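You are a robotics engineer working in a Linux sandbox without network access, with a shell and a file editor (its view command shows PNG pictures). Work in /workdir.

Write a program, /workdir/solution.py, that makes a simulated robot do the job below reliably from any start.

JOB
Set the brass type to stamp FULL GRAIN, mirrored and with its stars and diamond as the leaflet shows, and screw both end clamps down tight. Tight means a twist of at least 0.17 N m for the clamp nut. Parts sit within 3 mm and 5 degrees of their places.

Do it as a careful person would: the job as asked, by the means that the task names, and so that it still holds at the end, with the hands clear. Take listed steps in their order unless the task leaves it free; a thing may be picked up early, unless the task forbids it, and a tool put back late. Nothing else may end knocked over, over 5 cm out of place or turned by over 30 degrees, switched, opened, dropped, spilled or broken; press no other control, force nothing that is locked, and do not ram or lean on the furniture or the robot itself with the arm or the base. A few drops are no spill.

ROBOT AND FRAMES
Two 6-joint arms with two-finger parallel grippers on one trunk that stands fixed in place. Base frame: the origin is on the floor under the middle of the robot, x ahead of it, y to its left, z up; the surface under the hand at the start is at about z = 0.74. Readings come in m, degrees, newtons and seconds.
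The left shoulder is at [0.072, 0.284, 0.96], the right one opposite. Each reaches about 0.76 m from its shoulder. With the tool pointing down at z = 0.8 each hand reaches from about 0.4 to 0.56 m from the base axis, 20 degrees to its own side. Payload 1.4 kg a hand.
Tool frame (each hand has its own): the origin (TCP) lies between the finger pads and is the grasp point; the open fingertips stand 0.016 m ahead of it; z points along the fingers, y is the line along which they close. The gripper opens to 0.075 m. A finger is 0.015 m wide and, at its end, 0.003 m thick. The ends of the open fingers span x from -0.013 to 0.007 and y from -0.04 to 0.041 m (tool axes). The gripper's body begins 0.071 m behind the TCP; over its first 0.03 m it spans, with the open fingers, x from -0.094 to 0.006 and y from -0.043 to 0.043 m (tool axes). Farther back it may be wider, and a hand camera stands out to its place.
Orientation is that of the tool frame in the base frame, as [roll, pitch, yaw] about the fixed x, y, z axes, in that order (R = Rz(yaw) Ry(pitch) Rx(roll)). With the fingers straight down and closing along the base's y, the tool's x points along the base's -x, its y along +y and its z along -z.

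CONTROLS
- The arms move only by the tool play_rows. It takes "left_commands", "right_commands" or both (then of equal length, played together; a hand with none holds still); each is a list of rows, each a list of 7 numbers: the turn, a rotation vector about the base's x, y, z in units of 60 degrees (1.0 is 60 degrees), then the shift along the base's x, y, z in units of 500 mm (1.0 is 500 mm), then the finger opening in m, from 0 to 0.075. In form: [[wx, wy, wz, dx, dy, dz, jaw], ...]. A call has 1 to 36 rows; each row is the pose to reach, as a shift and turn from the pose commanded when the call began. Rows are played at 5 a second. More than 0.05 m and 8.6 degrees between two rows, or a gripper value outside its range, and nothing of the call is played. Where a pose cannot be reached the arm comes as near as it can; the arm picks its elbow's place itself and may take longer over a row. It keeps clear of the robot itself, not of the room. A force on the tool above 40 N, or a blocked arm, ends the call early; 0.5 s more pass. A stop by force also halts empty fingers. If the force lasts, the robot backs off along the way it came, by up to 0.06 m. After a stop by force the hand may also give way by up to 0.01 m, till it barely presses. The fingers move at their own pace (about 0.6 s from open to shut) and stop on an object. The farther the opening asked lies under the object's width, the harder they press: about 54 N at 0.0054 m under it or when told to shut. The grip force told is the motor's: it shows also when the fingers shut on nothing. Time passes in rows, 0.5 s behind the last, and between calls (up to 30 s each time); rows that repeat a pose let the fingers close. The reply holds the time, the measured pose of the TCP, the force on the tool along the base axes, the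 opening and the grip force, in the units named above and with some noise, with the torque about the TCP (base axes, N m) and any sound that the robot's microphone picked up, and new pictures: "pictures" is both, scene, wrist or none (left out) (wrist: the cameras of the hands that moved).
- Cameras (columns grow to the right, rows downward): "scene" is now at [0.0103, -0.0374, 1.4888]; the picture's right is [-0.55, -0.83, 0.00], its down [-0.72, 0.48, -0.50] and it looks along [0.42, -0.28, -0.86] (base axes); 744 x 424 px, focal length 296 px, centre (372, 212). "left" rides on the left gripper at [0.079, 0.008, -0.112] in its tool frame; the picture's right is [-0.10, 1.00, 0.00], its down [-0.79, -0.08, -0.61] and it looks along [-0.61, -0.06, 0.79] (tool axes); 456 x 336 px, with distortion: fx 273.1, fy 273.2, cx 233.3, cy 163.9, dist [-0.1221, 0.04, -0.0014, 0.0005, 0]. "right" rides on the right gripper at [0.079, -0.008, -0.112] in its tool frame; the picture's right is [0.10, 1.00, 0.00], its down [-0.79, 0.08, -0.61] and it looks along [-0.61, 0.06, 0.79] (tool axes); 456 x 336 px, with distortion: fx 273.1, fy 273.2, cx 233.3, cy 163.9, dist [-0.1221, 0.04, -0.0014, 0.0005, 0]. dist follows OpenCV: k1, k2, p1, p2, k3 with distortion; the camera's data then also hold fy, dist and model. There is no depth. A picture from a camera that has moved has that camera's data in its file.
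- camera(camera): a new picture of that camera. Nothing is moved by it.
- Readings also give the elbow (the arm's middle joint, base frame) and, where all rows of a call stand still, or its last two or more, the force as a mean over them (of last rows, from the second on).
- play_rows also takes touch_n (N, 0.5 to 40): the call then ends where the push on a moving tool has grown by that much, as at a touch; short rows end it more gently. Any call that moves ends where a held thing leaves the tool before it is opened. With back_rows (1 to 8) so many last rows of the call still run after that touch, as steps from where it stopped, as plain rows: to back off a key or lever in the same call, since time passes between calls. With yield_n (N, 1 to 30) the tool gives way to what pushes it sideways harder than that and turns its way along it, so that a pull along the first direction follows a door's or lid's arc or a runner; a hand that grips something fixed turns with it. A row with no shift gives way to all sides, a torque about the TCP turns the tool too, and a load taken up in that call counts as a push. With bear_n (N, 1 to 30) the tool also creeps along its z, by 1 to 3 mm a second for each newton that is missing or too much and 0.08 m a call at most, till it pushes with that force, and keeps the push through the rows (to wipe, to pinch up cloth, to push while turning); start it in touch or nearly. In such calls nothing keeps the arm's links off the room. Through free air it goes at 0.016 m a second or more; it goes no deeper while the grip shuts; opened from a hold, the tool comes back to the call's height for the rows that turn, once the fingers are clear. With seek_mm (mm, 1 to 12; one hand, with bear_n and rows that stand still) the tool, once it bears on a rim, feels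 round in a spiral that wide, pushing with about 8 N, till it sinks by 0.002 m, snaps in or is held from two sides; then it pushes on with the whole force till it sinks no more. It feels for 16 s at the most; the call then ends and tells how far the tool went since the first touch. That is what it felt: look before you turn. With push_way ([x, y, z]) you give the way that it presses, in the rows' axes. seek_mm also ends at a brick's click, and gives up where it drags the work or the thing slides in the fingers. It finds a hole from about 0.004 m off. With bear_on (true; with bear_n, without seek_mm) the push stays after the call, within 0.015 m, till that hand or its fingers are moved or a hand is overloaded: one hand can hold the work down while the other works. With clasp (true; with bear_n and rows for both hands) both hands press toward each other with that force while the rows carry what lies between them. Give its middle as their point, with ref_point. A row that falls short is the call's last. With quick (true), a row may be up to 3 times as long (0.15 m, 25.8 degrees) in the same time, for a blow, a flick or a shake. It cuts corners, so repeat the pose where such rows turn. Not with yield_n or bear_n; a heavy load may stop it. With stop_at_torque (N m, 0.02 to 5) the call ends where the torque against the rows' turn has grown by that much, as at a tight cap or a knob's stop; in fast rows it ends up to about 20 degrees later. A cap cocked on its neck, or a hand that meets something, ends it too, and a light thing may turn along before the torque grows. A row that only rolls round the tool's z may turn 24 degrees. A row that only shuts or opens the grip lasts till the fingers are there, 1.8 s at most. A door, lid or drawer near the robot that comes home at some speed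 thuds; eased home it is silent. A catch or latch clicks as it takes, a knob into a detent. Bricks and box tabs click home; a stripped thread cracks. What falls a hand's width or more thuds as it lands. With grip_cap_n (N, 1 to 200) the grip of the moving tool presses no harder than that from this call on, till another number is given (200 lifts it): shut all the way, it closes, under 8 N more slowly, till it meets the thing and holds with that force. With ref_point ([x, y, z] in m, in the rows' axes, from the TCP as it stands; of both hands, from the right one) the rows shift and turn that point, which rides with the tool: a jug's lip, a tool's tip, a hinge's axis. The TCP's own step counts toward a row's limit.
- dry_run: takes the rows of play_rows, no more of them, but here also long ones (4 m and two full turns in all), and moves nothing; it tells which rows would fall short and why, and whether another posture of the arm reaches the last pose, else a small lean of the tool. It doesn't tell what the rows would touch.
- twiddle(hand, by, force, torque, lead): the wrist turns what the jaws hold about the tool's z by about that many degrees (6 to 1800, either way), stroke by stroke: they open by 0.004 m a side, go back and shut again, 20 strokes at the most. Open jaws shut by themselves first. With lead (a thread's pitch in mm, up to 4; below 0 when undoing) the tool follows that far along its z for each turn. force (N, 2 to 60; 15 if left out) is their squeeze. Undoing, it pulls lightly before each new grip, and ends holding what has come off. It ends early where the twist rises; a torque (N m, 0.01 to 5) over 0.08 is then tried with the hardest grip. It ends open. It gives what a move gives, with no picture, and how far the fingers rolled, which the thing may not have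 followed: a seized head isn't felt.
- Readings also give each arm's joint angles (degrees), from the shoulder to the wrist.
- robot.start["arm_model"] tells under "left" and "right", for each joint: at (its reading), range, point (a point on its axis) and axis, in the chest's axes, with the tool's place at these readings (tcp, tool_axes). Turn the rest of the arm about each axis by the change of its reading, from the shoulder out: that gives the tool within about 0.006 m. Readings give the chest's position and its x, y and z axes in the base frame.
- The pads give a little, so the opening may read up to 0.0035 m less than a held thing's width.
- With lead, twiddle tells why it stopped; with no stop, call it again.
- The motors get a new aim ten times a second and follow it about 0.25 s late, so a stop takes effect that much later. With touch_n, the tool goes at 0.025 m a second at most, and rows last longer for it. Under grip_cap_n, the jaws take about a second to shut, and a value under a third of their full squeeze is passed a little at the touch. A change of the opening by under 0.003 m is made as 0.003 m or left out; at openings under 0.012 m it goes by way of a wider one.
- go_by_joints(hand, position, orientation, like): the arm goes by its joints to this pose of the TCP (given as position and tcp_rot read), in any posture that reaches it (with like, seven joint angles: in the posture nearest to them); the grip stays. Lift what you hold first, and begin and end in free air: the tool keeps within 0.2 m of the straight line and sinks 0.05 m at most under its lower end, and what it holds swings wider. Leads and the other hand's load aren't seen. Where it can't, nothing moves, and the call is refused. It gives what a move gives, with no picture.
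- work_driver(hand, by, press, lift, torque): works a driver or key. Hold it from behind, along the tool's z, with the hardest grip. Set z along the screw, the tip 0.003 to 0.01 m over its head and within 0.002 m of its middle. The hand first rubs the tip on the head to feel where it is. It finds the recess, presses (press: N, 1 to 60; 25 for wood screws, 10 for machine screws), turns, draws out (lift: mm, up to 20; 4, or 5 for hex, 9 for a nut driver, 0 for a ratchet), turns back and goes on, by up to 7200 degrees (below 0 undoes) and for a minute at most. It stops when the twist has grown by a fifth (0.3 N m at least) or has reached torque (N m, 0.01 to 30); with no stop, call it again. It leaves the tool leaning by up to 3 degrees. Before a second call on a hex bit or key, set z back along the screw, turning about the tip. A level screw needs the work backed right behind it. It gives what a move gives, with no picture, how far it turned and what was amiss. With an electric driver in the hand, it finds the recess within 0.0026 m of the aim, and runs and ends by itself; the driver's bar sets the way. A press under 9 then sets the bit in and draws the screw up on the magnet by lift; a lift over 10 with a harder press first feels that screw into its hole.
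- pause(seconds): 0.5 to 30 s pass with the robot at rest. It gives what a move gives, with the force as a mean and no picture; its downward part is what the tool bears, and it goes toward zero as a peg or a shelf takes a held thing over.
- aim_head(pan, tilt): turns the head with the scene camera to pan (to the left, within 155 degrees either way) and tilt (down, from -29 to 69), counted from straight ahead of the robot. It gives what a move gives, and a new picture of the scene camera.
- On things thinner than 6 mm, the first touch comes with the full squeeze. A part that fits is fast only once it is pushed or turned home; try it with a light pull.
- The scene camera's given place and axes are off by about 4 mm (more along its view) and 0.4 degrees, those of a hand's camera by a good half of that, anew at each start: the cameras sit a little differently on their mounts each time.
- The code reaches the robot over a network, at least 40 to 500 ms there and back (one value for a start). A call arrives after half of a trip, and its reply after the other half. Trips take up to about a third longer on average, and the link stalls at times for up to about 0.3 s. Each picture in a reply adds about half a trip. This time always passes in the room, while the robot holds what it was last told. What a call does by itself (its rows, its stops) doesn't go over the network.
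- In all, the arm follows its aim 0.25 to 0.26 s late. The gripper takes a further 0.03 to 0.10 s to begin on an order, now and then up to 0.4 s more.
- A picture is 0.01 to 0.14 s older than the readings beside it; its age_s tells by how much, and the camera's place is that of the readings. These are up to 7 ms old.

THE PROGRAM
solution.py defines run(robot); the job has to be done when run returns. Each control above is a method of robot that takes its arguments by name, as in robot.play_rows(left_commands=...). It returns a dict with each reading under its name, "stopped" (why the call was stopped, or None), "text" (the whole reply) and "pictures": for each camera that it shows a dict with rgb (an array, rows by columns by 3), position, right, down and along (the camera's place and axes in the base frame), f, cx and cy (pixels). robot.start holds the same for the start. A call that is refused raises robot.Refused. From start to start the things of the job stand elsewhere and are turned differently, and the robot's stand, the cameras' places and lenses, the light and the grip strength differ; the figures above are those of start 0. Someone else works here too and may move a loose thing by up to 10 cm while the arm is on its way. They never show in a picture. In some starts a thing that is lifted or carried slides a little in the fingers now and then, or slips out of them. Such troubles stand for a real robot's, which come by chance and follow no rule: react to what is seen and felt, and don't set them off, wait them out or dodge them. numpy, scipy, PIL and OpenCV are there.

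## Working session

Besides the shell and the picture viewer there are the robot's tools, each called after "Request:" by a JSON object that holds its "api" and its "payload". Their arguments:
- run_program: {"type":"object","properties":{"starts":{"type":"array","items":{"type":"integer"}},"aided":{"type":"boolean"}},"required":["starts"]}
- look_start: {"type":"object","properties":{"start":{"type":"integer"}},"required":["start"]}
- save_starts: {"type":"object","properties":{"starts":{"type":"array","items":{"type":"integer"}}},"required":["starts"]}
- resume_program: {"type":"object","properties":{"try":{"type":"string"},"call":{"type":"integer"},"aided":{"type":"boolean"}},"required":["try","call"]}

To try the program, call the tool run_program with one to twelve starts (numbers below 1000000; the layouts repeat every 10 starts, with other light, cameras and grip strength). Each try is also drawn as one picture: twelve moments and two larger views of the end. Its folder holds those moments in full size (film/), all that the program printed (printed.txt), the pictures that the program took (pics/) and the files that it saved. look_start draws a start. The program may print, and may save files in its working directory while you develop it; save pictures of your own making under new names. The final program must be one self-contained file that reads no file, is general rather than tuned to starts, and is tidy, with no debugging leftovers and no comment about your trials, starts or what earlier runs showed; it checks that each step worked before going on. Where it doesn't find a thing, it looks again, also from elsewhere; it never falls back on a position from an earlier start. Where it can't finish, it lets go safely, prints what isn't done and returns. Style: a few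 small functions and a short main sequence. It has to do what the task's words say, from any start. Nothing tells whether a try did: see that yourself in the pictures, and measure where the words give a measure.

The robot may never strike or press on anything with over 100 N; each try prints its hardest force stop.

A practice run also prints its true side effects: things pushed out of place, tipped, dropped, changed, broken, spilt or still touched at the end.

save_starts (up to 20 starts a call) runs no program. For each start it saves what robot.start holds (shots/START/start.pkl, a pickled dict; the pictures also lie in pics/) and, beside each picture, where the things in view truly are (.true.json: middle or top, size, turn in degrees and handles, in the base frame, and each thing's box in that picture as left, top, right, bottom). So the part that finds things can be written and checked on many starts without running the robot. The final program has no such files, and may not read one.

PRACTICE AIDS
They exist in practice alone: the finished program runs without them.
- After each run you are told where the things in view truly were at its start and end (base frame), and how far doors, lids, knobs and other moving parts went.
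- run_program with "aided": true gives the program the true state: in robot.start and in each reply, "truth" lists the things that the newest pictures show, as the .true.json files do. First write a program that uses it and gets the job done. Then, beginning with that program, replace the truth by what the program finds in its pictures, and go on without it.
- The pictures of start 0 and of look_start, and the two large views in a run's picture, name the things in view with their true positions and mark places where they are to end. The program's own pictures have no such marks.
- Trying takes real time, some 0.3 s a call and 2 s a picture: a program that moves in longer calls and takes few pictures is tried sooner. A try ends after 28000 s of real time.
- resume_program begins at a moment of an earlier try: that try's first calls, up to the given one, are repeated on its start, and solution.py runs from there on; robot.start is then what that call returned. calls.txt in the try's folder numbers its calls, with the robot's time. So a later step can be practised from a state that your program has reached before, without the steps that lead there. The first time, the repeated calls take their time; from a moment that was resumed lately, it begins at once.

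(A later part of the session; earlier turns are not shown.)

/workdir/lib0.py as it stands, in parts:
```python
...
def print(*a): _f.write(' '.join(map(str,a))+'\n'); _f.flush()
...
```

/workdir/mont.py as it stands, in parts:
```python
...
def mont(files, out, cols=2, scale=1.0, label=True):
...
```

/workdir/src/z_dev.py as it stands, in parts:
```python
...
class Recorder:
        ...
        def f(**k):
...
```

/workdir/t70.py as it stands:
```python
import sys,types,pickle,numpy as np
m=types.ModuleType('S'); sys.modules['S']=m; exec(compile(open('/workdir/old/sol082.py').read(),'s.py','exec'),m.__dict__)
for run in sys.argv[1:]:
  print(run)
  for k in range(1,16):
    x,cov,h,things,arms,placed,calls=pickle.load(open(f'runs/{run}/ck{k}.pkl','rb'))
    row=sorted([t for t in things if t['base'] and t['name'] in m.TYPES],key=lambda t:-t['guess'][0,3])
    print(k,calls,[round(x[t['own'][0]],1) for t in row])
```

```bash
cd /workdir; ls runs/083_start11787 | head -30; ls runs/083_start11787/pics | awk -F_ '$1>=565 && $1<=615' | grep png | tr '\n' ' '; cat mo.sh; cat mont.py; python3 t70.py 083_start11787 083_start11343 083_start11565
```

```text
calls.pkl
calls.txt
ck0.pkl
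ck1.pkl
ck10.pkl
ck11.pkl
ck12.pkl
ck13.pkl
ck14.pkl
ck15.pkl
ck2.pkl
ck3.pkl
ck4.pkl
ck5.pkl
ck6.pkl
ck7.pkl
ck8.pkl
ck9.pkl
ckt1066.pkl
ckt668.pkl
film
film.png
o0008.jpg
o0011.jpg
o0014.jpg
o0019.jpg
o0022.jpg
o0025.jpg
o0028.jpg
o0031.jpg
565_left.png 567_left.png 572_left.png 575_left.png 579_left.png 581_left.png 588_left.png 591_left.png 594_left.png 596_left.png 599_left.png 604_left.png 609_left.png 615_right.png #!/bin/bash
# mo.sh run from to [cols] [scale] : montage of the overlays between two calls
cd /workdir; python3 mont.py v/a.png ${4:-3} ${5:-0.6} $(for k in $(seq $2 $3); do f=runs/$1/o$(printf %04d $k).jpg; [ -f $f ] && echo $f; done | head -12)
import sys, cv2, numpy as np
def mont(files, out, cols=2, scale=1.0, label=True):
    ims=[cv2.imread(f) if isinstance(f,str) else f for f in files]
    ims=[cv2.resize(i,None,fx=scale,fy=scale,interpolation=cv2.INTER_CUBIC if scale>1 else cv2.INTER_AREA) for i in ims]
    h=max(i.shape[0] for i in ims); w=max(i.shape[1] for i in ims)
    rows=(len(ims)+cols-1)//cols
    M=np.zeros((rows*h,cols*w,3),np.uint8)
    for k,i in enumerate(ims):
        r,c=divmod(k,cols)
        M[r*h:r*h+i.shape[0],c*w:c*w+i.shape[1]]=i
        if label and isinstance(files[k],str):
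            cv2.putText(M,files[k][-28:],(c*w+3,r*h+12),0,0.4,(0,0,255),1)
    cv2.imwrite(out,M)
if __name__=='__main__':
    mont(sys.argv[4:],sys.argv[1],int(sys.argv[2]),float(sys.argv[3]))
083_start11787
1 98 [np.float64(1.3)]
2 159 [np.float64(0.5), np.float64(-0.8)]
3 187 [np.float64(0.7), np.float64(-0.4), np.float64(-0.8)]
4 245 [np.float64(0.7), np.float64(-0.4), np.float64(-0.6), np.float64(-0.4)]
5 272 [np.float64(0.8), np.float64(1.2), np.float64(1.2), np.float64(1.8), np.float64(1.3)]
6 300 [np.float64(-0.0), np.float64(0.1), np.float64(0.3), np.float64(0.4), np.float64(0.0), np.float64(-1.6)]
7 362 [np.float64(0.0), np.float64(0.1), np.float64(0.2), np.float64(0.5), np.float64(-0.1), np.float64(-0.8), np.float64(-0.6)]
8 392 [np.float64(-0.3), np.float64(-0.3), np.float64(-0.1), np.float64(0.1), np.float64(-0.3), np.float64(-0.9), np.float64(-0.7), np.float64(-1.3)]
9 448 [np.float64(-0.3), np.float64(-0.4), np.float64(-0.1), np.float64(-0.0), np.float64(-0.5), np.float64(-1.1), np.float64(-0.9), np.float64(-1.4), np.float64(-1.2)]
10 480 [np.float64(0.4), np.float64(-0.2), np.float64(0.8), np.float64(0.4), np.float64(0.5), np.float64(0.8), np.float64(1.0), np.float64(1.3), np.float64(-1.3), np.float64(0.9)]
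11 505 [np.float64(0.5), np.float64(0.9), np.float64(1.3), np.float64(1.2), np.float64(1.2), np.float64(1.5), np.float64(1.4), np.float64(1.9), np.float64(2.4), np.float64(1.5), np.float64(0.2)]
12 531 [np.float64(2.0), np.float64(1.0), np.float64(2.2), np.float64(1.2), np.float64(1.5), np.float64(1.9), np.float64(1.3), np.float64(1.9), np.float64(2.4), np.float64(1.5), np.float64(0.1), np.float64(-0.4)]
13 610 [np.float64(3.2), np.float64(3.5), np.float64(3.5), np.float64(3.9), np.float64(3.5), np.float64(4.0), np.float64(4.3), np.float64(4.2), np.float64(4.3), np.float64(3.8), np.float64(2.7), np.float64(2.5)]
14 728 [np.float64(2.5), np.float64(2.5), np.float64(2.8), np.float64(3.2), np.float64(2.5), np.float64(3.4), np.float64(3.1), np.float64(2.8), np.float64(3.4), np.float64(3.9), np.float64(3.9), np.float64(2.0)]
15 897 [np.float64(2.4), np.float64(2.6), np.float64(2.9), np.float64(3.0), np.float64(2.7), np.float64(3.2), np.float64(3.4), np.float64(3.5), np.float64(3.6), np.float64(4.0), np.float64(4.0), np.float64(2.0)]
083_start11343
1 202 [np.float64(-1.4)]
2 229 [np.float64(0.7), np.float64(-1.1)]
3 346 [np.float64(1.0), np.float64(-1.1), np.float64(-1.6)]
4 379 [np.float64(0.9), np.float64(-1.0), np.float64(-1.5), np.float64(-1.2)]
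5 407 [np.float64(1.0), np.float64(-0.7), np.float64(-0.9), np.float64(-0.7), np.float64(-1.0)]
6 438 [np.float64(0.9), np.float64(-0.5), np.float64(-0.7), np.float64(-0.5), np.float64(-0.7), np.float64(-1.3)]
7 464 [np.float64(0.6), np.float64(-1.9), np.float64(-0.9), np.float64(-1.8), np.float64(-1.5), np.float64(-1.3), np.float64(-1.3)]
8 521 [np.float64(0.6), np.float64(-1.5), np.float64(-0.8), np.float64(-1.5), np.float64(-1.2), np.float64(-0.7), np.float64(-0.8), np.float64(-0.7)]
9 574 [np.float64(0.5), np.float64(-2.2), np.float64(-1.6), np.float64(-2.2), np.float64(-2.1), np.float64(-1.7), np.float64(-1.8), np.float64(-2.0), np.float64(-1.1)]
10 623 [np.float64(0.5), np.float64(-1.8), np.float64(-1.2), np.float64(-1.7), np.float64(-1.5), np.float64(-1.4), np.float64(-1.1), np.float64(-1.0), np.float64(-0.5), np.float64(-0.1)]
11 676 [np.float64(0.6), np.float64(-1.7), np.float64(-1.4), np.float64(-0.8), np.float64(-0.8), np.float64(-1.3), np.float64(-1.1), np.float64(-1.0), np.float64(-0.5), np.float64(-0.0), np.float64(-1.2)]
12 726 [np.float64(-0.3), np.float64(-2.0), np.float64(-2.0), np.float64(-0.8), np.float64(0.1), np.float64(0.4), np.float64(-1.0), np.float64(-1.1), np.float64(-0.4), np.float64(-0.1), np.float64(-0.6), np.float64(-0.6)]
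13 765 [np.float64(1.0), np.float64(-0.3), np.float64(-0.1), np.float64(-0.5), np.float64(0.7), np.float64(1.0), np.float64(1.8), np.float64(2.7), np.float64(2.5), np.float64(-0.0), np.float64(-7.5), np.float64(0.3)]
14 873 [np.float64(0.6), np.float64(-3.8), np.float64(-1.3), np.float64(-2.5), np.float64(-2.3), np.float64(-1.6), np.float64(-1.9), np.float64(-1.9), np.float64(3.6), np.float64(-2.6), np.float64(-5.4), np.float64(-0.1)]
15 1029 [np.float64(3.1), np.float64(3.2), np.float64(-3.8), np.float64(3.1), np.float64(3.1), np.float64(3.2), np.float64(-4.2), np.float64(3.3), np.float64(3.6), np.float64(-2.7), np.float64(-5.6), np.float64(-0.3)]
083_start11565
1 118 [np.float64(-1.9)]
2 165 [np.float64(0.7), np.float64(0.4)]
3 216 [np.float64(1.3), np.float64(0.7), np.float64(-0.9)]
4 245 [np.float64(1.7), np.float64(1.1), np.float64(-0.3), np.float64(-1.0)]
5 292 [np.float64(1.2), np.float64(0.7), np.float64(-0.7), np.float64(-0.8), np.float64(-0.9)]
6 317 [np.float64(1.2), np.float64(0.4), np.float64(-0.4), np.float64(-0.3), np.float64(-0.2), np.float64(0.1)]
7 355 [np.float64(1.2), np.float64(0.5), np.float64(0.0), np.float64(0.0), np.float64(0.2), np.float64(1.0), np.float64(-0.3)]
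8 407 [np.float64(0.9), np.float64(-0.8), np.float64(-1.4), np.float64(-1.5), np.float64(-1.6), np.float64(-0.9), np.float64(-1.4), np.float64(-1.2)]
9 433 [np.float64(-0.4), np.float64(-1.3), np.float64(-1.8), np.float64(-2.0), np.float64(-2.1), np.float64(-1.5), np.float64(-1.1), np.float64(-0.9), np.float64(-0.7)]
10 463 [np.float64(0.0), np.float64(-1.6), np.float64(-0.8), np.float64(-1.3), np.float64(-1.1), np.float64(-0.6), np.float64(0.4), np.float64(0.4), np.float64(0.7), np.float64(-1.3)]
11 491 [np.float64(0.4), np.float64(-1.1), np.float64(-0.2), np.float64(-0.7), np.float64(-0.4), np.float64(0.1), np.float64(2.4), np.float64(2.5), np.float64(2.9), np.float64(0.7), np.float64(-2.0)]
12 545 [np.float64(1.4), np.float64(0.5), np.float64(1.0), np.float64(0.7), np.float64(0.7), np.float64(1.6), np.float64(1.5), np.float64(1.7), np.float64(2.1), np.float64(0.2), np.float64(-0.4), np.float64(-0.4)]
13 633 [np.float64(3.1), np.float64(2.8), np.float64(2.9), np.float64(2.9), np.float64(2.9), np.float64(4.2), np.float64(3.4), np.float64(3.6), np.float64(3.8), np.float64(2.0), np.float64(1.9), np.float64(1.5)]
14 664 [np.float64(2.2), np.float64(0.6), np.float64(1.3), np.float64(0.9), np.float64(1.0), np.float64(1.9), np.float64(1.7), np.float64(1.9), np.float64(2.2), np.float64(0.2), np.float64(0.1), np.float64(-0.3)]
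15 801 [np.float64(2.9), np.float64(1.8), np.float64(1.9), np.float64(1.7), np.float64(1.7), np.float64(2.6), np.float64(2.1), np.float64(2.3), np.float64(2.4), np.float64(0.3), np.float64(0.3), np.float64(-0.1)]
```

```bash
cd /workdir; cat src/g_move.py
```

```text
# ---------------------------------------------------------------- moving

class Arm(ArmModel):
    """Moves one arm; all poses are true poses of its tool."""

    def __init__(self, robot, bench, side):
        super().__init__(bench.belief, side)
        self.robot, self.bench, self.reply, self.jaw, self.held = robot, bench, robot.start, 75, None
        self.home = shift(230, 400 * np.sign(self.root[1, 3]), 990) @ spin(2, 30 * np.sign(self.root[1, 3])) @ DOWN
        self.parked = self.calibrated = self.dazzled = False

    @property
    def reading(self):
        return read_pose(self.reply, self.side)

    @property
    def tool(self):
        return self.truth(self.reading)(self.belief.x)

    @property
    def opening(self):
        return self.reply[self.side + '_opening'] * 1000

    @property
    def twist(self):
        return self.reply[self.side + '_ft_torque'][2]

    def note(self, reply):
        """Takes in the reply to a move, and makes sure that all went well."""
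        before, self.reply, self.parked = self.reading, reply, False
        moved = between(before, self.reading)
        self.belief.forget(self.slack_slots, np.exp(-(norm(moved[:3]) + 3 * norm(moved[3:])) / 30), SLACK)
        if self.held and self.opening < 1.5:
            self.bench.lose(self.held)
            self.held = None
            raise Trouble('the part slipped out of the fingers')
        if reply['stopped']:
            raise Trouble(reply['stopped'])

    def play(self, readings, **options):
        """Goes through these readings, with more of them where they lie too far apart for a row."""
        way = []
        for last, this in zip([self.reading, *readings], readings):
            change = between(last, this)
            rows = int(max(norm(change[:3]) / 48, norm(change[3:]) / 8.4)) + 1
            way += [nudged(last, change * (k + 1) / rows) for k in range(rows)]
        changes = [between(self.reading, reading) for reading in way[:36]]
        rows = [np.r_[change[3:] / 60, change[:3] / 500, self.jaw / 1000].tolist() for change in changes]
        self.note(self.robot.play_rows(**{self.side + '_commands': rows}, **options))
        if way[36:]:
            self.play(way[36:], **options)

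    def line(self, tool, step=30.0):
        change = between(self.reading, self.reading_for(tool))
        rows = int(max(norm(change[:3]) / step, norm(change[3:]) / 6)) + 1
        self.play([nudged(self.reading, change * (k + 1) / rows) for k in range(rows)])

    def settle(self, tool, within=1.2, tries=5):
        """Goes straight to a pose, and ends with a fading shiver that frees the joints from their friction."""
        for _ in range(tries):
            change = between(self.reading, self.reading_for(tool))
            if norm(change[:3]) < within and norm(change[3:]) < within:
                break
            change *= max(.65, 1 - 1.3 / (norm(change) + .1))  # The joints tend to overshoot.
            rows = int(max(norm(change[:3]) / 8, norm(change[3:]) / 4)) + 3
            way = [nudged(self.reading, change * (1 - np.cos(np.pi * (k + 1) / rows)) / 2) for k in range(rows)]
            shiver = np.outer(np.linspace(1, 0, 11) * (-1) ** np.arange(11), (.12, .6, -.6, .75, .75, .75))
            self.play([*way, *chain(self.root, joints(self.root, way[-1]) + shiver)[-1]])

    def bear(self, depth, way=(0, 0, 0)):
        """Sinks by up to this depth, till the hand bears down lightly, while it goes a way to the side."""
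        down = unit(between(self.reading, self.reading_for(shift(z=-10) @ self.tool))[:3])
        rows = [shift(*step) @ self.reading for step in np.linspace((0, 0, 0), way, int(min(depth + 8, 36)))]
        self.play(rows, bear_n=3, push_way=down.tolist())

    def follow(self, tools):
        self.play([self.reading_for(tool) for tool in tools])

    def grip(self, jaw):
        self.jaw = min(jaw, 75)
        self.play([self.reading] * 2)

    def outline(self):
        """Points all over the hand and what it holds."""
        points = hand_points(self.opening, max(self.opening, self.jaw))
        return np.vstack([points, apply(self.held.at(), self.held.shape.corners)]) if self.held else points

    def route(self, tool):
        """The readings along the lowest clear way, by the joints, from over the hand to over a pose, if any."""
        reliefs, points = [Relief(self.bench.things, margin, 34) for margin in (2, 9, 20)], self.outline()
        for widest, via, height in itertools.product((2, 1, 0), ([], [self.home]), range(0, 250, 10)):
            ends = np.array([self.over(end, max(0, TABLE_Z + height - end[2, 3])) for end in (self.tool, tool)])
            corners = self.angles(np.array([ends[0], *via, ends[1]]))
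            way = np.vstack([np.linspace(a, b, int(abs(b - a).max() / 2) + 2) for a, b in zip(corners, corners[1:])])
            readings = chain(self.root, way)[-1]
            # The berth that things are given widens on the way out, and narrows on the way in.
            berths = np.minimum(abs(way[:, None] - way[[0, -1]]).max(2).min(1) // 6, widest).astype(int)
            if all(reliefs[k].room(self.truth(one)(self.belief.x), points) > 12 for k, one in zip(berths, readings)):
                return readings

    def travel(self, tool):
        """Goes up, over and down, and lets the hand stop swaying."""
        readings = self.route(tool)
        if readings is None:
            raise Trouble('there is no clear way')
        rise = between(self.reading, readings[0])
        lift = [nudged(self.reading, rise * k / 6) for k in range(7)]
        if norm(rise[:3]) > 5:
            self.play(spaced(lift))
        self.play(spaced([self.reading, *readings]))
        if norm(between(self.tool, tool)[:3]) > 5:
            self.line(tool)
        self.note(self.robot.pause(seconds=1))
        if norm(between(self.tool, tool)[:3]) > 35:
            raise Trouble('the hand does not reach that far')

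    def park(self):
        if not self.parked:
            self.travel(self.home)
            self.parked = True

    def look(self):
        view = self.view(self.robot.camera(camera=self.side)['pictures'][self.side], self.reading, self.opening)
        before = self.held and self.held.at()
        self.bench.observe(view)
        self.dazzled = view.dazzled
        if self.held and norm((self.held.at() - before)[:3, 3]) > 5:
            raise Trouble(f'the {self.held.name} has slid in the fingers')
        return view

    def measure_mount(self, picture):
        """Learns where the camera sits from the outline of the fingers."""
        view = self.view(picture, self.reading, self.opening)
        tips = Thing(self.belief, 'fingers', np.eye(4), [0] * 6, fingers(self.opening))
        view.balance(np.mgrid[10:440:10, 10:230:10].T.reshape(-1, 2) * 1.0)
        view.free[60:200, 4:-4], view.free[200:], tips.arm = 1, 0, self
        return locate(view, tips, [], .4)

    def vantages(self, point, distances, sides, rows, face=(0, 0, 1)):
        """Merits and poses, best first, from which the camera has a clear view of a face at a point."""
        tilts, yaws, distance, side, row = np.array(list(itertools.product(
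            range(-24, 37, 12), range(0, 360, 15), distances, sides, rows))).T
        aims = apply(self.nominal_mount, unit(np.c_[side, row, np.ones(len(row))]) * distance[:, None])
        tools = spin(2, yaws) @ spin(1, -tilts) @ DOWN
        tools[:, :3, 3] = point - np.einsum('nij,nj->ni', tools[:, :3, :3], aims)
        q, sights = self.angles(tools), (tools @ self.nominal_mount)[:, :3, 3] - point
        clarity = np.minimum(273 * (sights @ face) / distance ** 2, 1.25)
        effort = abs(q - joints(self.root, self.reading)).max(1)
        merit = np.minimum(leeway(q), 15) / 2 + 20 * clarity - 6 * abs(side) + 10 * row - effort / 25
        order = np.argsort(-merit)
        order = order[leeway(q[order]) > 3]
        bodies = [(thing.shape, shift(*-point) @ thing.at()) for thing in self.bench.things if thing.shape.radius > 50]
        order = order[cast(bodies, sights[order])[0] > 1][:600]
        order = order[Relief(self.bench.things, 25, 34).room(tools[order], hand_points(75, 75)) > 16]
        return [(merit[k], tools[k]) for k in order]

    def fresh_vantage(self, holder, distance, postures):
        """The pose that frames the holder from a distance in a posture most unlike these, if there is any."""
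        middle = (holder.at() @ shift(z=WALL_TOP))[:3, 3]
        tools = np.array([tool for _, tool in self.vantages(middle, [distance], [0], (-.2, -.3))])
        if not len(tools):
            return None
        corners = apply(inv(tools @ self.nominal_mount) @ holder.at(), holder.shape.at[::10])
        side, row = abs(corners[..., 0]) / corners[..., 2], corners[..., 1] / corners[..., 2]
        framed = ((side < .75) & (row > -.52) & (row < np.where(side < .2, .2, -.05))).mean(1)
        novelty = [norm(self.angles(tools) - old, axis=1) for old in postures] + [100 - np.arange(len(tools))]
        return tools[np.argmax(300 * framed + np.min(novelty, 0))]


def spaced(readings):
    """Leaves out the readings that aren't needed to keep the rows short enough."""
    kept = readings[:1]
    for this, following in zip(readings[1:], readings[2:]):
        change = between(kept[-1], following)
        if norm(change[:3]) > 42 or norm(change[3:]) > 7.5:
            kept.append(this)
    return kept[1:] + readings[-1:]
```

```bash
cd /workdir; ls runs/083_start11343/film; ls runs/083_start11343/ | grep -v "^o0\|^o1" ; cat runs/083_start11343/printed.txt | tail -5; ./mo.sh 083_start11343 740 800 3 1.0
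```

```text
00_0s.png
01_71s.png
02_128s.png
03_261s.png
04_520s.png
05_808s.png
06_1003s.png
07_1384s.png
08_1890s.png
09_2453s.png
10_2722s.png
11_3038s.png
calls.pkl
calls.txt
ck0.pkl
ck1.pkl
ck10.pkl
ck11.pkl
ck12.pkl
ck13.pkl
ck14.pkl
ck15.pkl
ck2.pkl
ck3.pkl
ck4.pkl
ck5.pkl
ck6.pkl
ck7.pkl
ck8.pkl
ck9.pkl
ckt1242.pkl
ckt239.pkl
ckt269.pkl
ckt819.pkl
film
film.png
out.txt
pics
printed.txt
solution.py
Not finished: U, G, N not seen in place at the last look. Still to be fitted: [].
```

View /workdir/v/a.png

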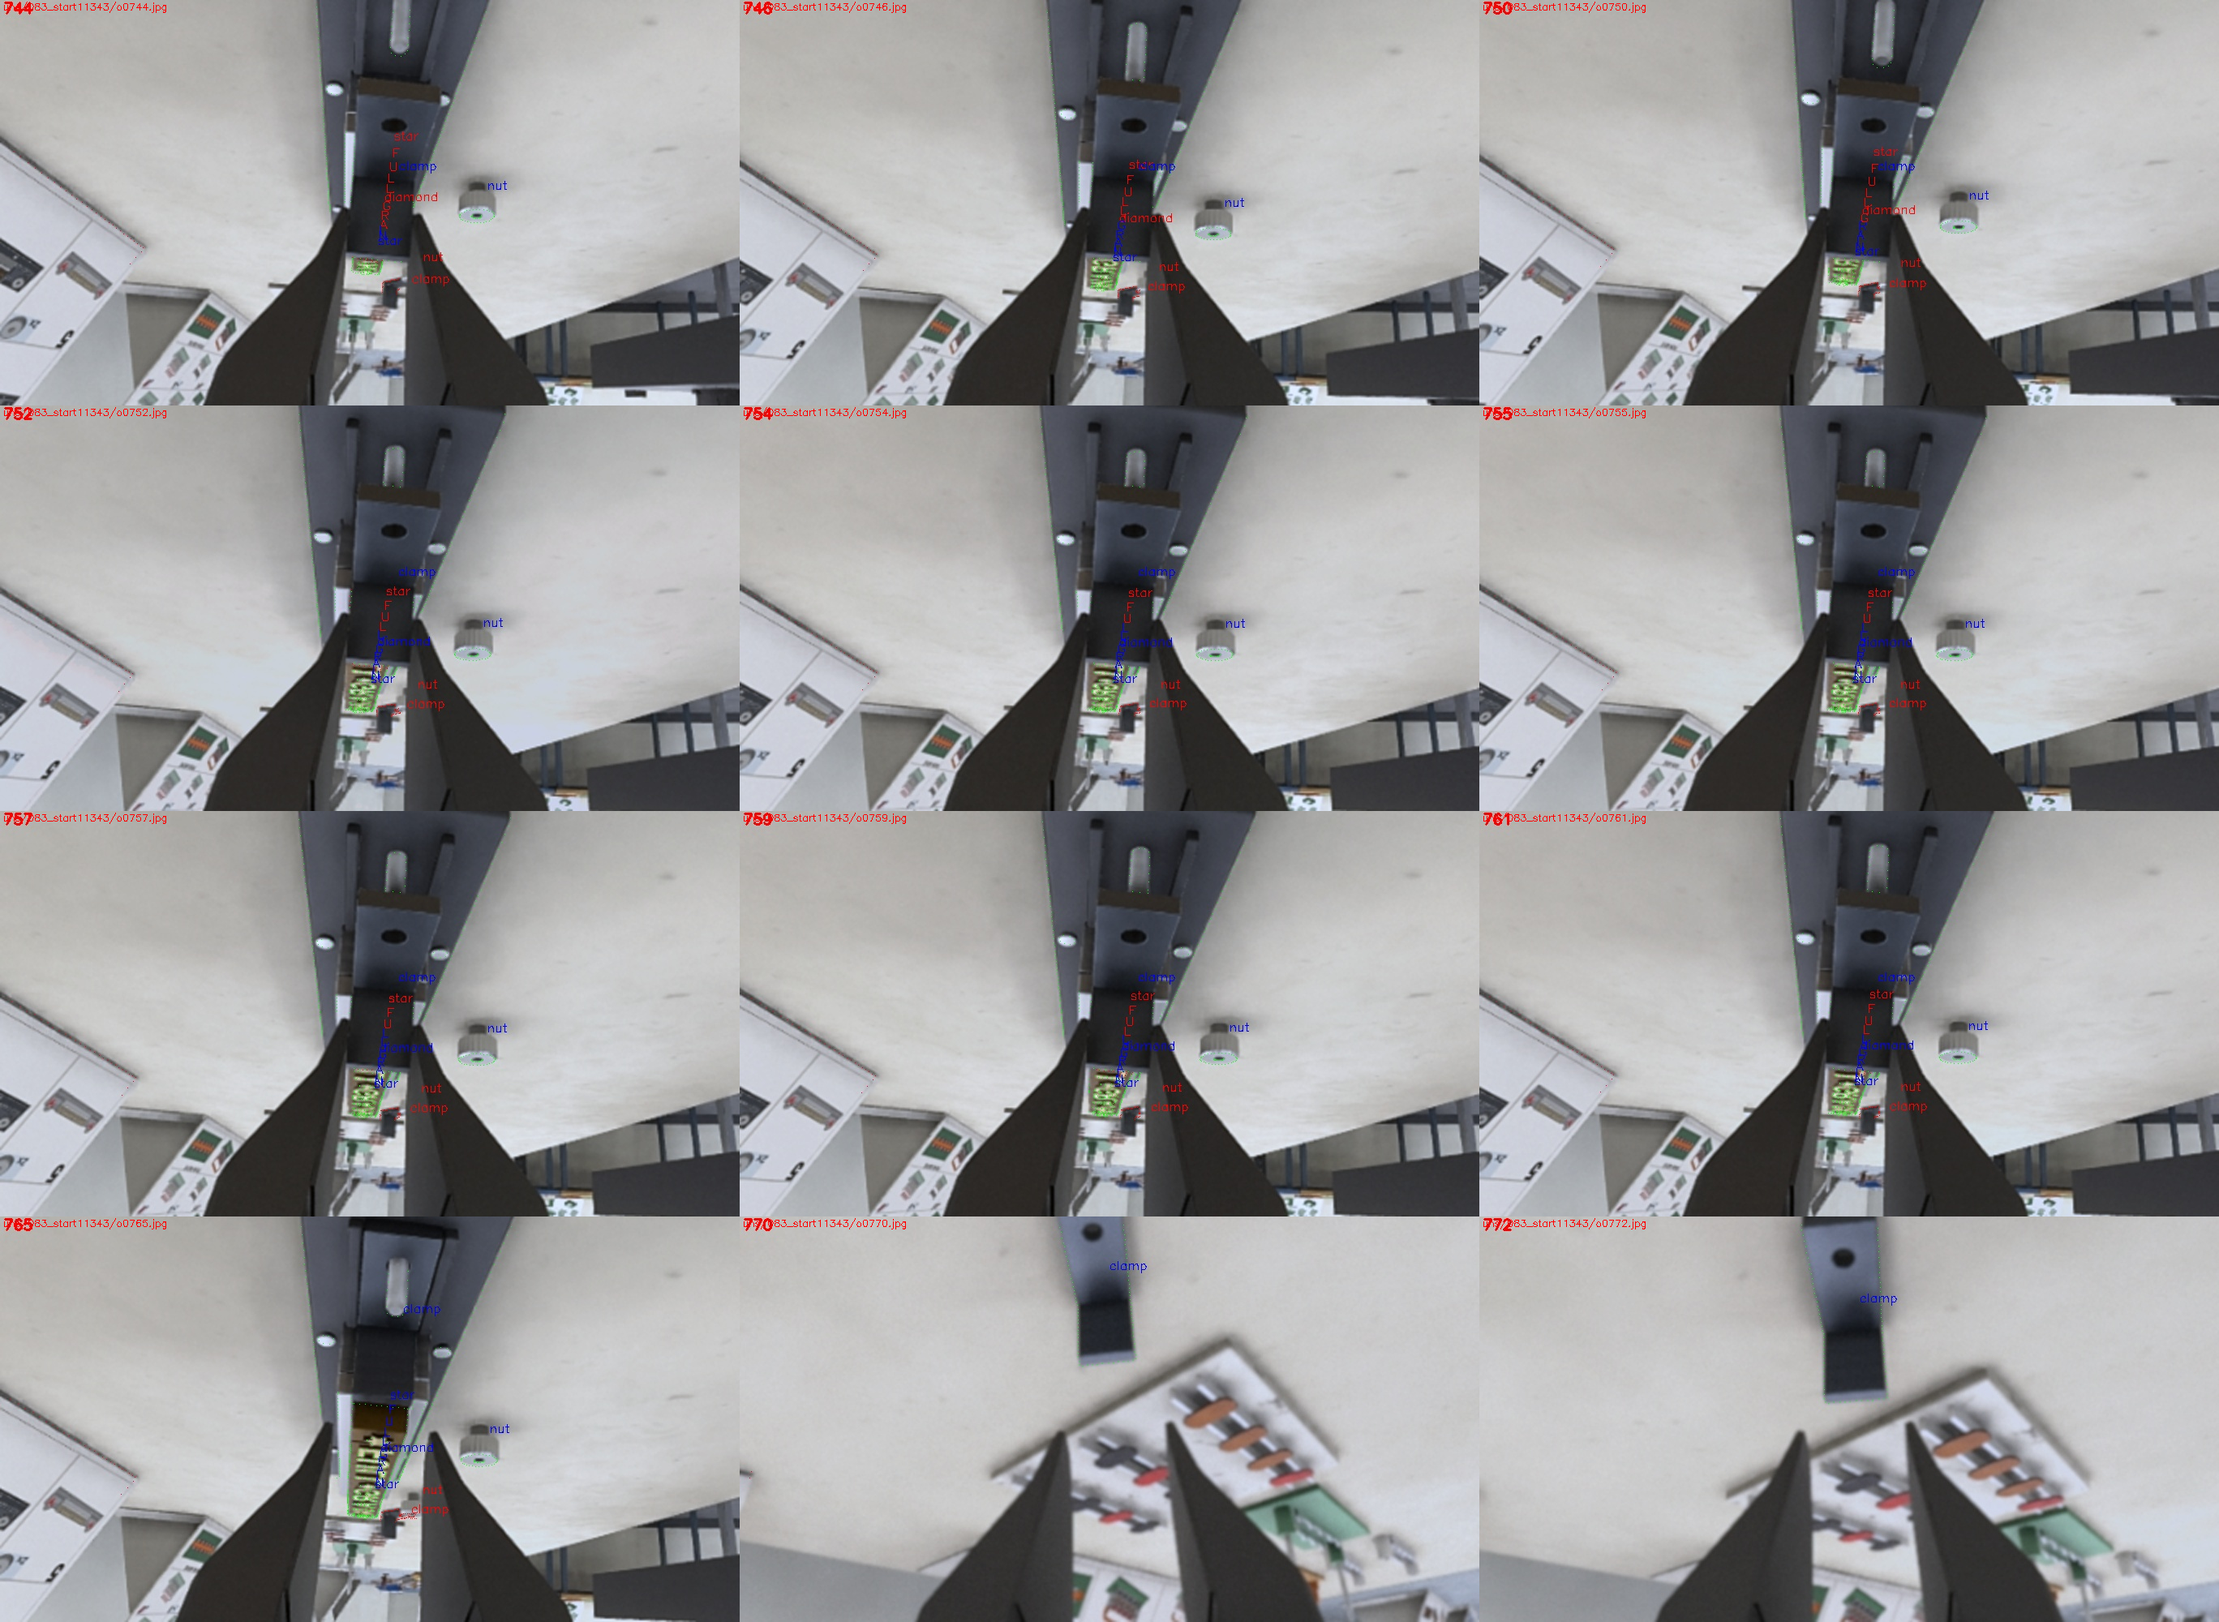

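```bash
cd /workdir; grep -n "look" runs/083_start11343/out.txt | tail -8; python3 - <<'E'
import cv2,glob
fs=sorted(glob.glob('/workdir/runs/083_start11343/pics/*.png'),key=lambda f:int(f.split('/')[-1].split('_')[0]))
print(fs[-6:])
fs2=sorted(glob.glob('/workdir/runs/083_start11787/pics/*.png'),key=lambda f:int(f.split('/')[-1].split('_')[0]))
print(fs2[-6:])
from mont import mont
mont(fs[-3:]+fs2[-3:],'/workdir/v/a.png',3,1.4)
E
```

```text
698:[1219] look left 0.5s holder N? I?
699:[1222] look left 0.5s holder N? I?
701:[1227] look right 0.7s holder
703:[1232] look left 0.6s holder N?
704:[1237] look right 0.3s holder
705:[1242] look left 0.4s holder N?
707:[1242] HOPELESS U, G, N not seen in place at the last look
709:[1245] look left 0.4s holder N?
['/workdir/runs/083_start11343/pics/1296_left.png', '/workdir/runs/083_start11343/pics/1301_right.png', '/workdir/runs/083_start11343/pics/1306_left.png', '/workdir/runs/083_start11343/pics/1311_right.png', '/workdir/runs/083_start11343/pics/1317_left.png', '/workdir/runs/083_start11343/pics/1320_left.png']
['/workdir/runs/083_start11787/pics/1117_left.png', '/workdir/runs/083_start11787/pics/1122_right.png', '/workdir/runs/083_start11787/pics/1127_left.png', '/workdir/runs/083_start11787/pics/1132_left.png', '/workdir/runs/083_start11787/pics/1137_left.png', '/workdir/runs/083_start11787/pics/1140_left.png']
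```

View /workdir/v/a.png

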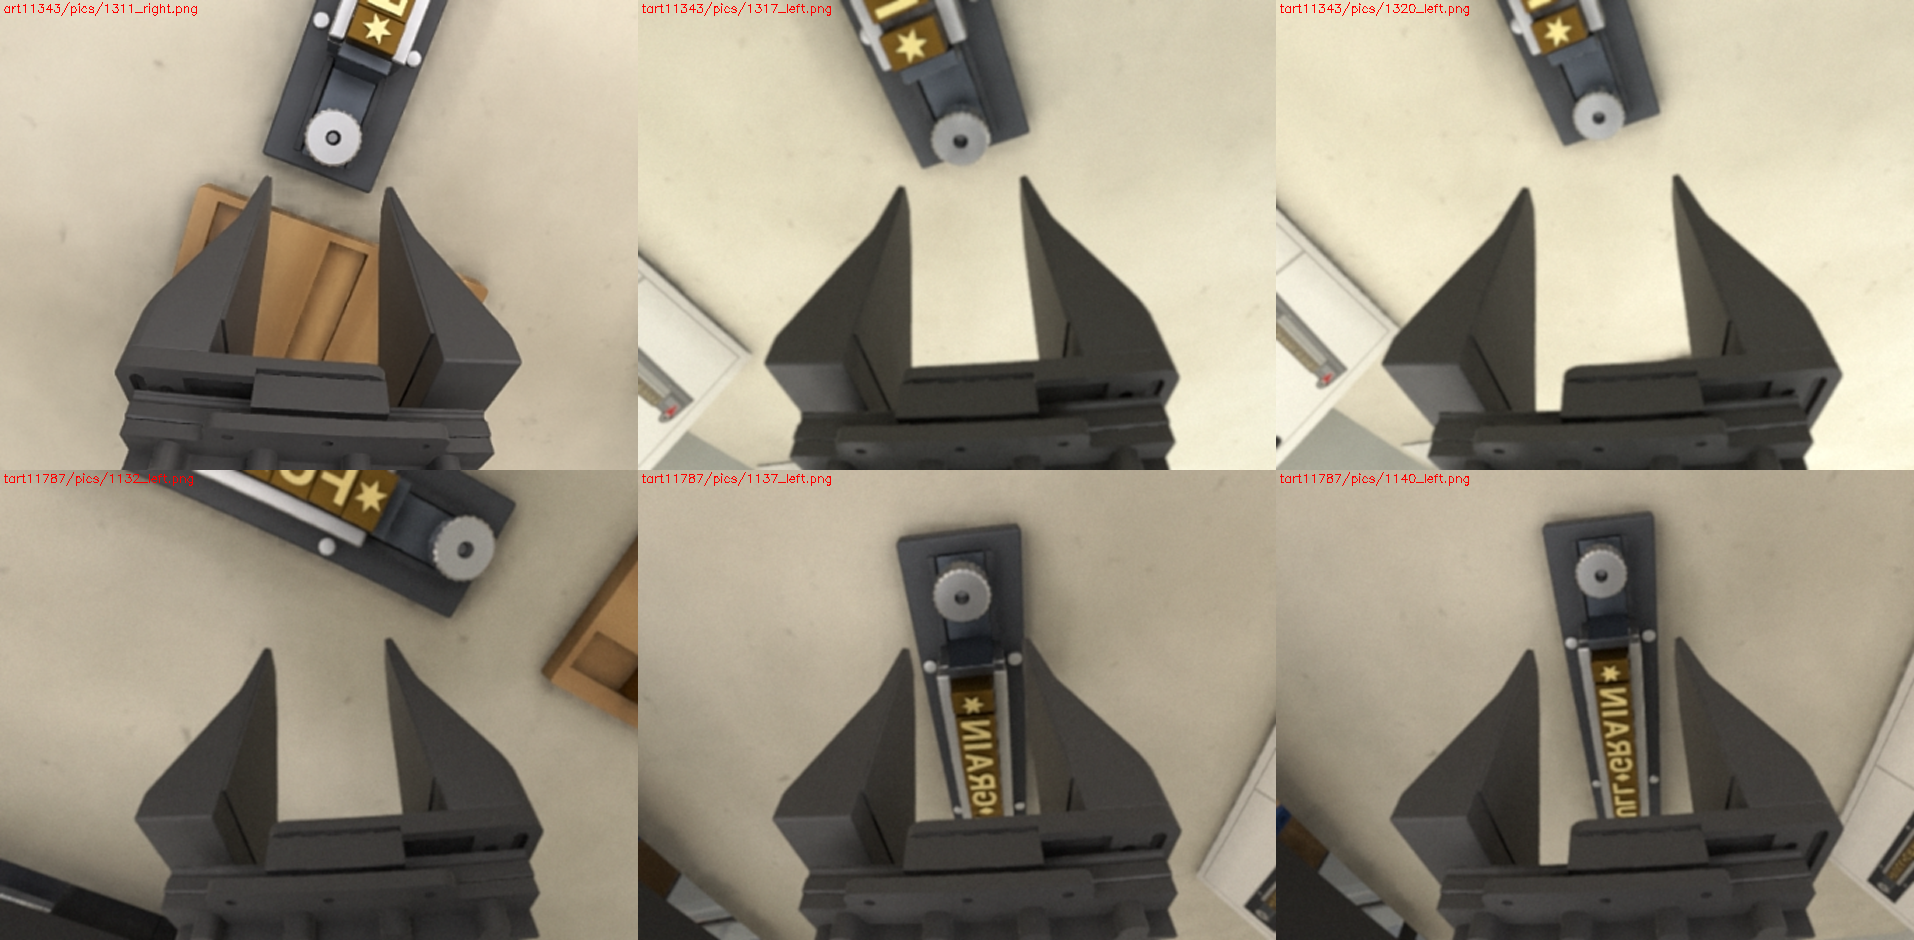

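```bash
cd /workdir; sed -n 1,140p src/h_plan.py; grep -n "PLAN\|holding\|in hand\|placed\|slide" runs/083_start11787/out.txt | sed -n '/PLAN A/,/PLAN clamp/p' | cut -c1-170
```

```text
# ---------------------------------------------------------------- planning grasps

Grasp = namedtuple('Grasp', 'merit arm hold width')  # The hold is the pose of the tool in the frame of the part.
JAW_ROOM = 11  # How much wider than a part the fingers open round it.
NUT_JAW, SWEEP_STEP = 33, 8  # The opening round a nut on its stud, and the steps in which it is turned.
UPRIGHT = 8  # A part that leans by more has to be stood up first.
YAWS, PITCHES = box(range(0, 360, 15), range(0, 360, 4), [0]).T[:2]  # All the ways to turn the hand to a part.
TURNS = spin(2, YAWS) @ spin(1, PITCHES) @ DOWN


@functools.cache
def holds(shape, way):
    """The holds with the hand turned one way, how well the pads cover the part in each, and its width between them."""
    frame = shift(*shape.solids[0].mean(0)) @ spin(2, YAWS[way])
    width = round(np.ptp(apply(inv(frame), shape.solids[0])[:, 1]))
    turn, face = spin(1, PITCHES[way]) @ DOWN, box(np.arange(-12.5, 13), [0], np.arange(-14.5, 15))
    offsets, cover = box(np.arange(-14, 22.), [0], np.arange(-22, 6, 1.5)), []
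    for side in 1, -1:
        touched = face[shape.distance(apply(frame, face + (0, side * (width / 2 - 1.2), 0))) < 0]
        x, _, z = np.moveaxis(apply(inv(turn), touched) - offsets[:, None], -1, 0)
        area = ((x < PAD_FRONT - .5) & (z < TIP - .5) & (z > -11) & (x > PAD_BACK + .5 + .92 * (z - TIP))).sum(1)
        cover.append(area / np.clip(.45 * len(touched), 1, 80))
    if shape is SHAPES['nut'] and PITCHES[way] == 0:
        cover.append(2 * (offsets[:, 0] == 0))
    tools = np.tile(frame @ turn, (len(offsets), 1, 1))
    tools[:, :3, 3] = apply(frame @ turn, offsets)
    tips = apply(tools, box((PAD_BACK, PAD_FRONT), (-width / 2 - 4, width / 2 + 4), [TIP]))
    cover = np.min(cover, 0) * (shape.distance(tips.reshape(-1, 3)).reshape(-1, 4).min(1) > 2.5)
    return tools[cover > .4], cover[cover > .4], width


def fallen(place):
    """Whether a part at this pose does not stand upright on the table."""
    return tilt(place) > UPRIGHT or place[2, 3] > TABLE_Z + 4


def turn_in_jaws(shape, grasp, opening):
    """The least turn about its middle that makes a part as narrow as the jaws are now; None if none does."""
    if shape is SHAPES['lump']:
        return np.eye(4)
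    middle = shift(*shape.solids[0].mean(0))
    for angle in sorted(range(-75, 76, 3), key=abs):
        turn = middle @ spin(2, angle) @ inv(middle)
        if -1 < np.ptp(apply(inv(grasp.hold) @ turn, shape.solids[0])[:, 1]) - opening < (3 if angle == 0 else 1.6):
            return turn


class Station:
    """A pose at which a part is taken or put, and how well each way to hold it works there."""

    def __init__(self, arms, part, place, reliefs, rise, allowed=True):
        self.part, self.place, self.reliefs, self.known = part, place, reliefs, {}
        tools = place @ shift(*part.shape.solids[0].mean(0)) @ TURNS @ shift(z=-11)
        usable = (tools[:, 2, 2] < -.47) & (abs(tools[:, 2, 1]) < .6) & allowed
        if tilt(place) > UPRIGHT and part.name != 'nut':
            usable &= YAWS % 90 == 0
        self.ease = np.full((len(arms), len(TURNS)), -99.0)
        for ease, arm in zip(self.ease, arms):
            least = np.minimum(*(leeway(arm.angles(shift(z=up) @ tools[usable])) for up in (0, rise)))
            merit = np.minimum(least / 20, np.minimum(least / 4, .6)) - tools[usable, 2, 2] - 1.6 - .1 * arm.parked
            ease[usable] = np.where(least > -6, merit, -99)

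    def room(self, way):
        """What it costs each hold of this way that the hand comes close to things."""
        if way not in self.known:
            tools, _, width = holds(self.part.shape, way)
            tools, points = self.place @ tools, hand_points(width - 1, width + JAW_ROOM)
            cost = np.full(len(tools), -99.0)
            free = np.flatnonzero(self.reliefs[0].room(tools, points[::7]) > 2.5)
            for relief, room, toll in zip(self.reliefs[::-1], (3.5, 2.5, 2.5), (0, -.3, -1.2)):
                clear = relief.room(tools[free], points) > room
                cost[free[clear]], free = toll, free[~clear]
            self.known[way] = cost
        return self.known[way]


def best_grasp(arms, one, other, least):
    """The best grasp that works at two stations, if it has more than the least merit."""
    bounds = np.minimum(one.ease, other.ease) + 1.1 - .5 * (YAWS % 90 > 0) * (one.part.name != 'nut')
    found = None
    for k, way in zip(*np.unravel_index(np.argsort(-bounds, None), bounds.shape)):
        if bounds[k, way] < least + .02:
            break
        tools, cover, width = holds(one.part.shape, way)
        merit = bounds[k, way] - 1.1 + np.minimum(cover, .9 + np.minimum(cover, 2) / 10)
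        for station in one, other:
            if merit.max(initial=-99) > least:
                merit = merit + station.room(way)
        if merit.max(initial=-99) > least:
            least = merit.max()
            found = Grasp(least, arms[k], tools[merit.argmax()], width)
    return found


def free_spots(bench, others):
    """Spots of the table with room round them, those in front of the holder first."""
    spots = box(range(-200, 301, 25), range(-200, 126, 25), [0])
    spots = apply(bench.holder.at(), spots[np.argsort(norm(spots - (30, -110, 0), axis=1))])
    relief, chosen = Relief(others, 40), []
    for x, y, _ in spots:
        bare = relief.room(shift(x, y, TABLE_Z), np.zeros((1, 3))) == 0
        if bare and all(norm(spot - (x, y)) > 60 for spot in chosen):
            chosen.append(np.array([x, y]))
    return chosen[:8]


def turned_round(spots):
    return [shift(*spot) @ spin(2, yaw) for spot in spots for yaw in range(0, 360, 30)]


def longest_sweep(bench, arms, nut):
    """The arm that can turn a nut the farthest in one stroke, and the holds along that stroke."""
    relief, runs = Relief([thing for thing in bench.things if thing is not nut], 1), []
    for lean, arm in itertools.product((0, 14, -14), arms):
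        sweep = shift(z=17) @ spin(2, -SWEEP_STEP * np.arange(720 // SWEEP_STEP)) @ spin(1, lean) @ DOWN @ shift(z=-11)
        tools = shift(z=TABLE_Z + BASE_TOP + FOOT - nut.at()[2, 3]) @ nut.at() @ sweep
        usable = (relief.room(tools, hand_points(24, NUT_JAW)) > 0) & (leeway(arm.angles(tools)) > 2)
        for run, in find_objects(label(usable)[0]):
            runs.append((len(sweep[run]) - 3 * arm.parked - abs(lean) / 2, arm, sweep[run]))
    if not runs:
        raise Trouble('no hand can turn the nut')
    return max(runs, key=lambda run: run[0])[1:]


def spare_place(bench, arm):
    """A free place on the table where this arm can put what it holds."""
    lying = arm.held.shape.resting(arm.tool @ arm.held.at())
    places = [place @ lying for place in turned_round(free_spots(bench, bench.things))]
    tools = np.array(places) @ inv(arm.held.at())
    room = Relief(bench.things, 6).room(tools, hand_points(arm.opening, arm.opening + JAW_ROOM))
    return places[np.argmax(np.minimum(leeway(arm.angles(tools)), 15) + 5 * np.minimum(room, 0))]


def plan(bench, arms, part, goals, allowed=True, floor=0):
    """The next move of a part, if any: the grasp, where to, and whether that is a goal or a spot for a new grasp."""
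    others = [thing for thing in bench.things if thing is not part]
    ideal = bench.belief.x.copy()  # At a goal, the row gives way to the new part till each type is in its place.
    ideal[[slot for thing in others if thing.base for slot in thing.own]] = 0
    loose = [Relief(others, margin) for margin in (2.5, 6)]
    close = [Relief(others, margin, floor, ideal) for margin in (.6, 2)]
246:[392] PLAN A right merit 1.00 width 20 tilt 0 0 [ 4.    0.   20.65] [  25.   -100.     -0.15   -0.09    0.01   89.48]
251:[406] holding [  3.6    0.    19.57   0.   179.93   0.  ]
253:[408] in hand True [  3.7   -0.07  20.     0.05 179.62   0.13]
257:[418] PLAN A left merit 0.89 width 20 tilt 12 12 [-5.91  0.   28.82] final
262:[433] holding [  -0.67    0.     29.44   -0.   -168.21   -0.  ]
264:[435] in hand True [  -1.2    -0.04   29.23   -0.07 -167.89    0.01]
269:[442] slide [-4.66 -0.27 -0.86 -0.14 -0.17 -0.17] [0.5, 0.1, 4.5]
270:[443] slide [-1.36 -0.43 -0.68 -0.14 -0.07 -0.47] [3.1, 0.2, 3.2]
271:[444] slide [-0.34 -0.64 -0.79 -0.14 -0.07 -0.47] [-2.4, 1.2, -0.6]
272:[445] slide [ 0.77 -0.25 -0.09 -0.14 -0.07 -0.47] [-4.5, 2.5, 0.5]
274:[448] placed True [-1.2   0.18 -0.   -0.02 -0.38 -0.09]
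276:[448] PLAN I left merit 0.07 width 20 tilt 24 24 [ 8.34 -0.   29.38] final
281:[462] holding [  5.76   0.    29.82 176.02  -0.   -37.63]
283:[464] in hand True [   5.61    0.06   29.69 -175.98    0.01   37.74]
291:[473] slide [-5.53 -0.37  2.38  0.27  0.14 -0.31] [-0.1, -0.9, 5.0]
292:[474] slide [-3.42 -0.42  2.67  0.18  0.23 -0.36] [-2.6, 2.0, 2.9]
293:[475] slide [-1.85 -0.69  2.67  0.29  0.72 -0.3 ] [-2.7, 2.1, 3.4]
294:[476] slide [-1.85 -0.66  2.65  0.1   0.73 -0.29] [-2.7, 4.1, 2.5]
295:[477] slide [ 0.53 -0.61  3.07  0.29  0.92 -0.3 ] [-2.4, 2.1, -0.7]
297:[480] placed True [ 0.94  0.21  0.09  0.03 -0.57 -0.11]
299:[480] PLAN N left merit 0.88 width 20 tilt 12 12 [ 6.88 -0.   28.61] final
304:[490] holding [ -1.54  -0.    30.01 179.03  -0.   -18.64]
306:[492] in hand True [  -1.45    0.02   29.67 -178.95    0.23   18.47]
311:[500] slide [-4.43 -0.36 -0.37 -0.11 -0.35 -0.17] [0.5, -0.1, 4.5]
312:[501] slide [-2.75 -0.58 -0.59 -0.11 -0.25 -0.26] [-4.0, 3.2, 1.5]
313:[502] slide [ 1.72 -0.61  0.12 -0.11 -0.26 -0.37] [-2.3, 0.5, -0.2]
315:[505] placed True [ 0.23  0.06  0.08  0.21 -0.15 -0.65]
317:[505] PLAN star left merit 0.64 width 20 tilt 24 24 [ 9.56 -0.   27.19] final
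322:[517] holding [  2.21   0.    30.03 176.06  -0.   -37.46]
324:[519] in hand True [   3.15   -0.04   30.37 -176.04    0.15   37.31]
329:[526] slide [-5.36 -0.06 -0.43  0.11 -0.41 -0.38] [1.8, 0.0, 3.7]
330:[527] slide [-2.57 -0.4  -0.55  0.12 -0.31 -0.58] [-2.7, 0.3, -0.8]
331:[528] slide [ 0.92 -0.69  0.38  0.2  -0.42 -0.64] [-2.4, 1.2, 0.5]
333:[531] placed True [-0.35  0.16  0.07 -0.26 -0.09 -0.42]
335:[531] PLAN clamp left merit 1.08 width 22 tilt 0 0 [-21.  -0.  21.] [  25.   -100.     -0.21    0.08   -0.09 -150.55]
```

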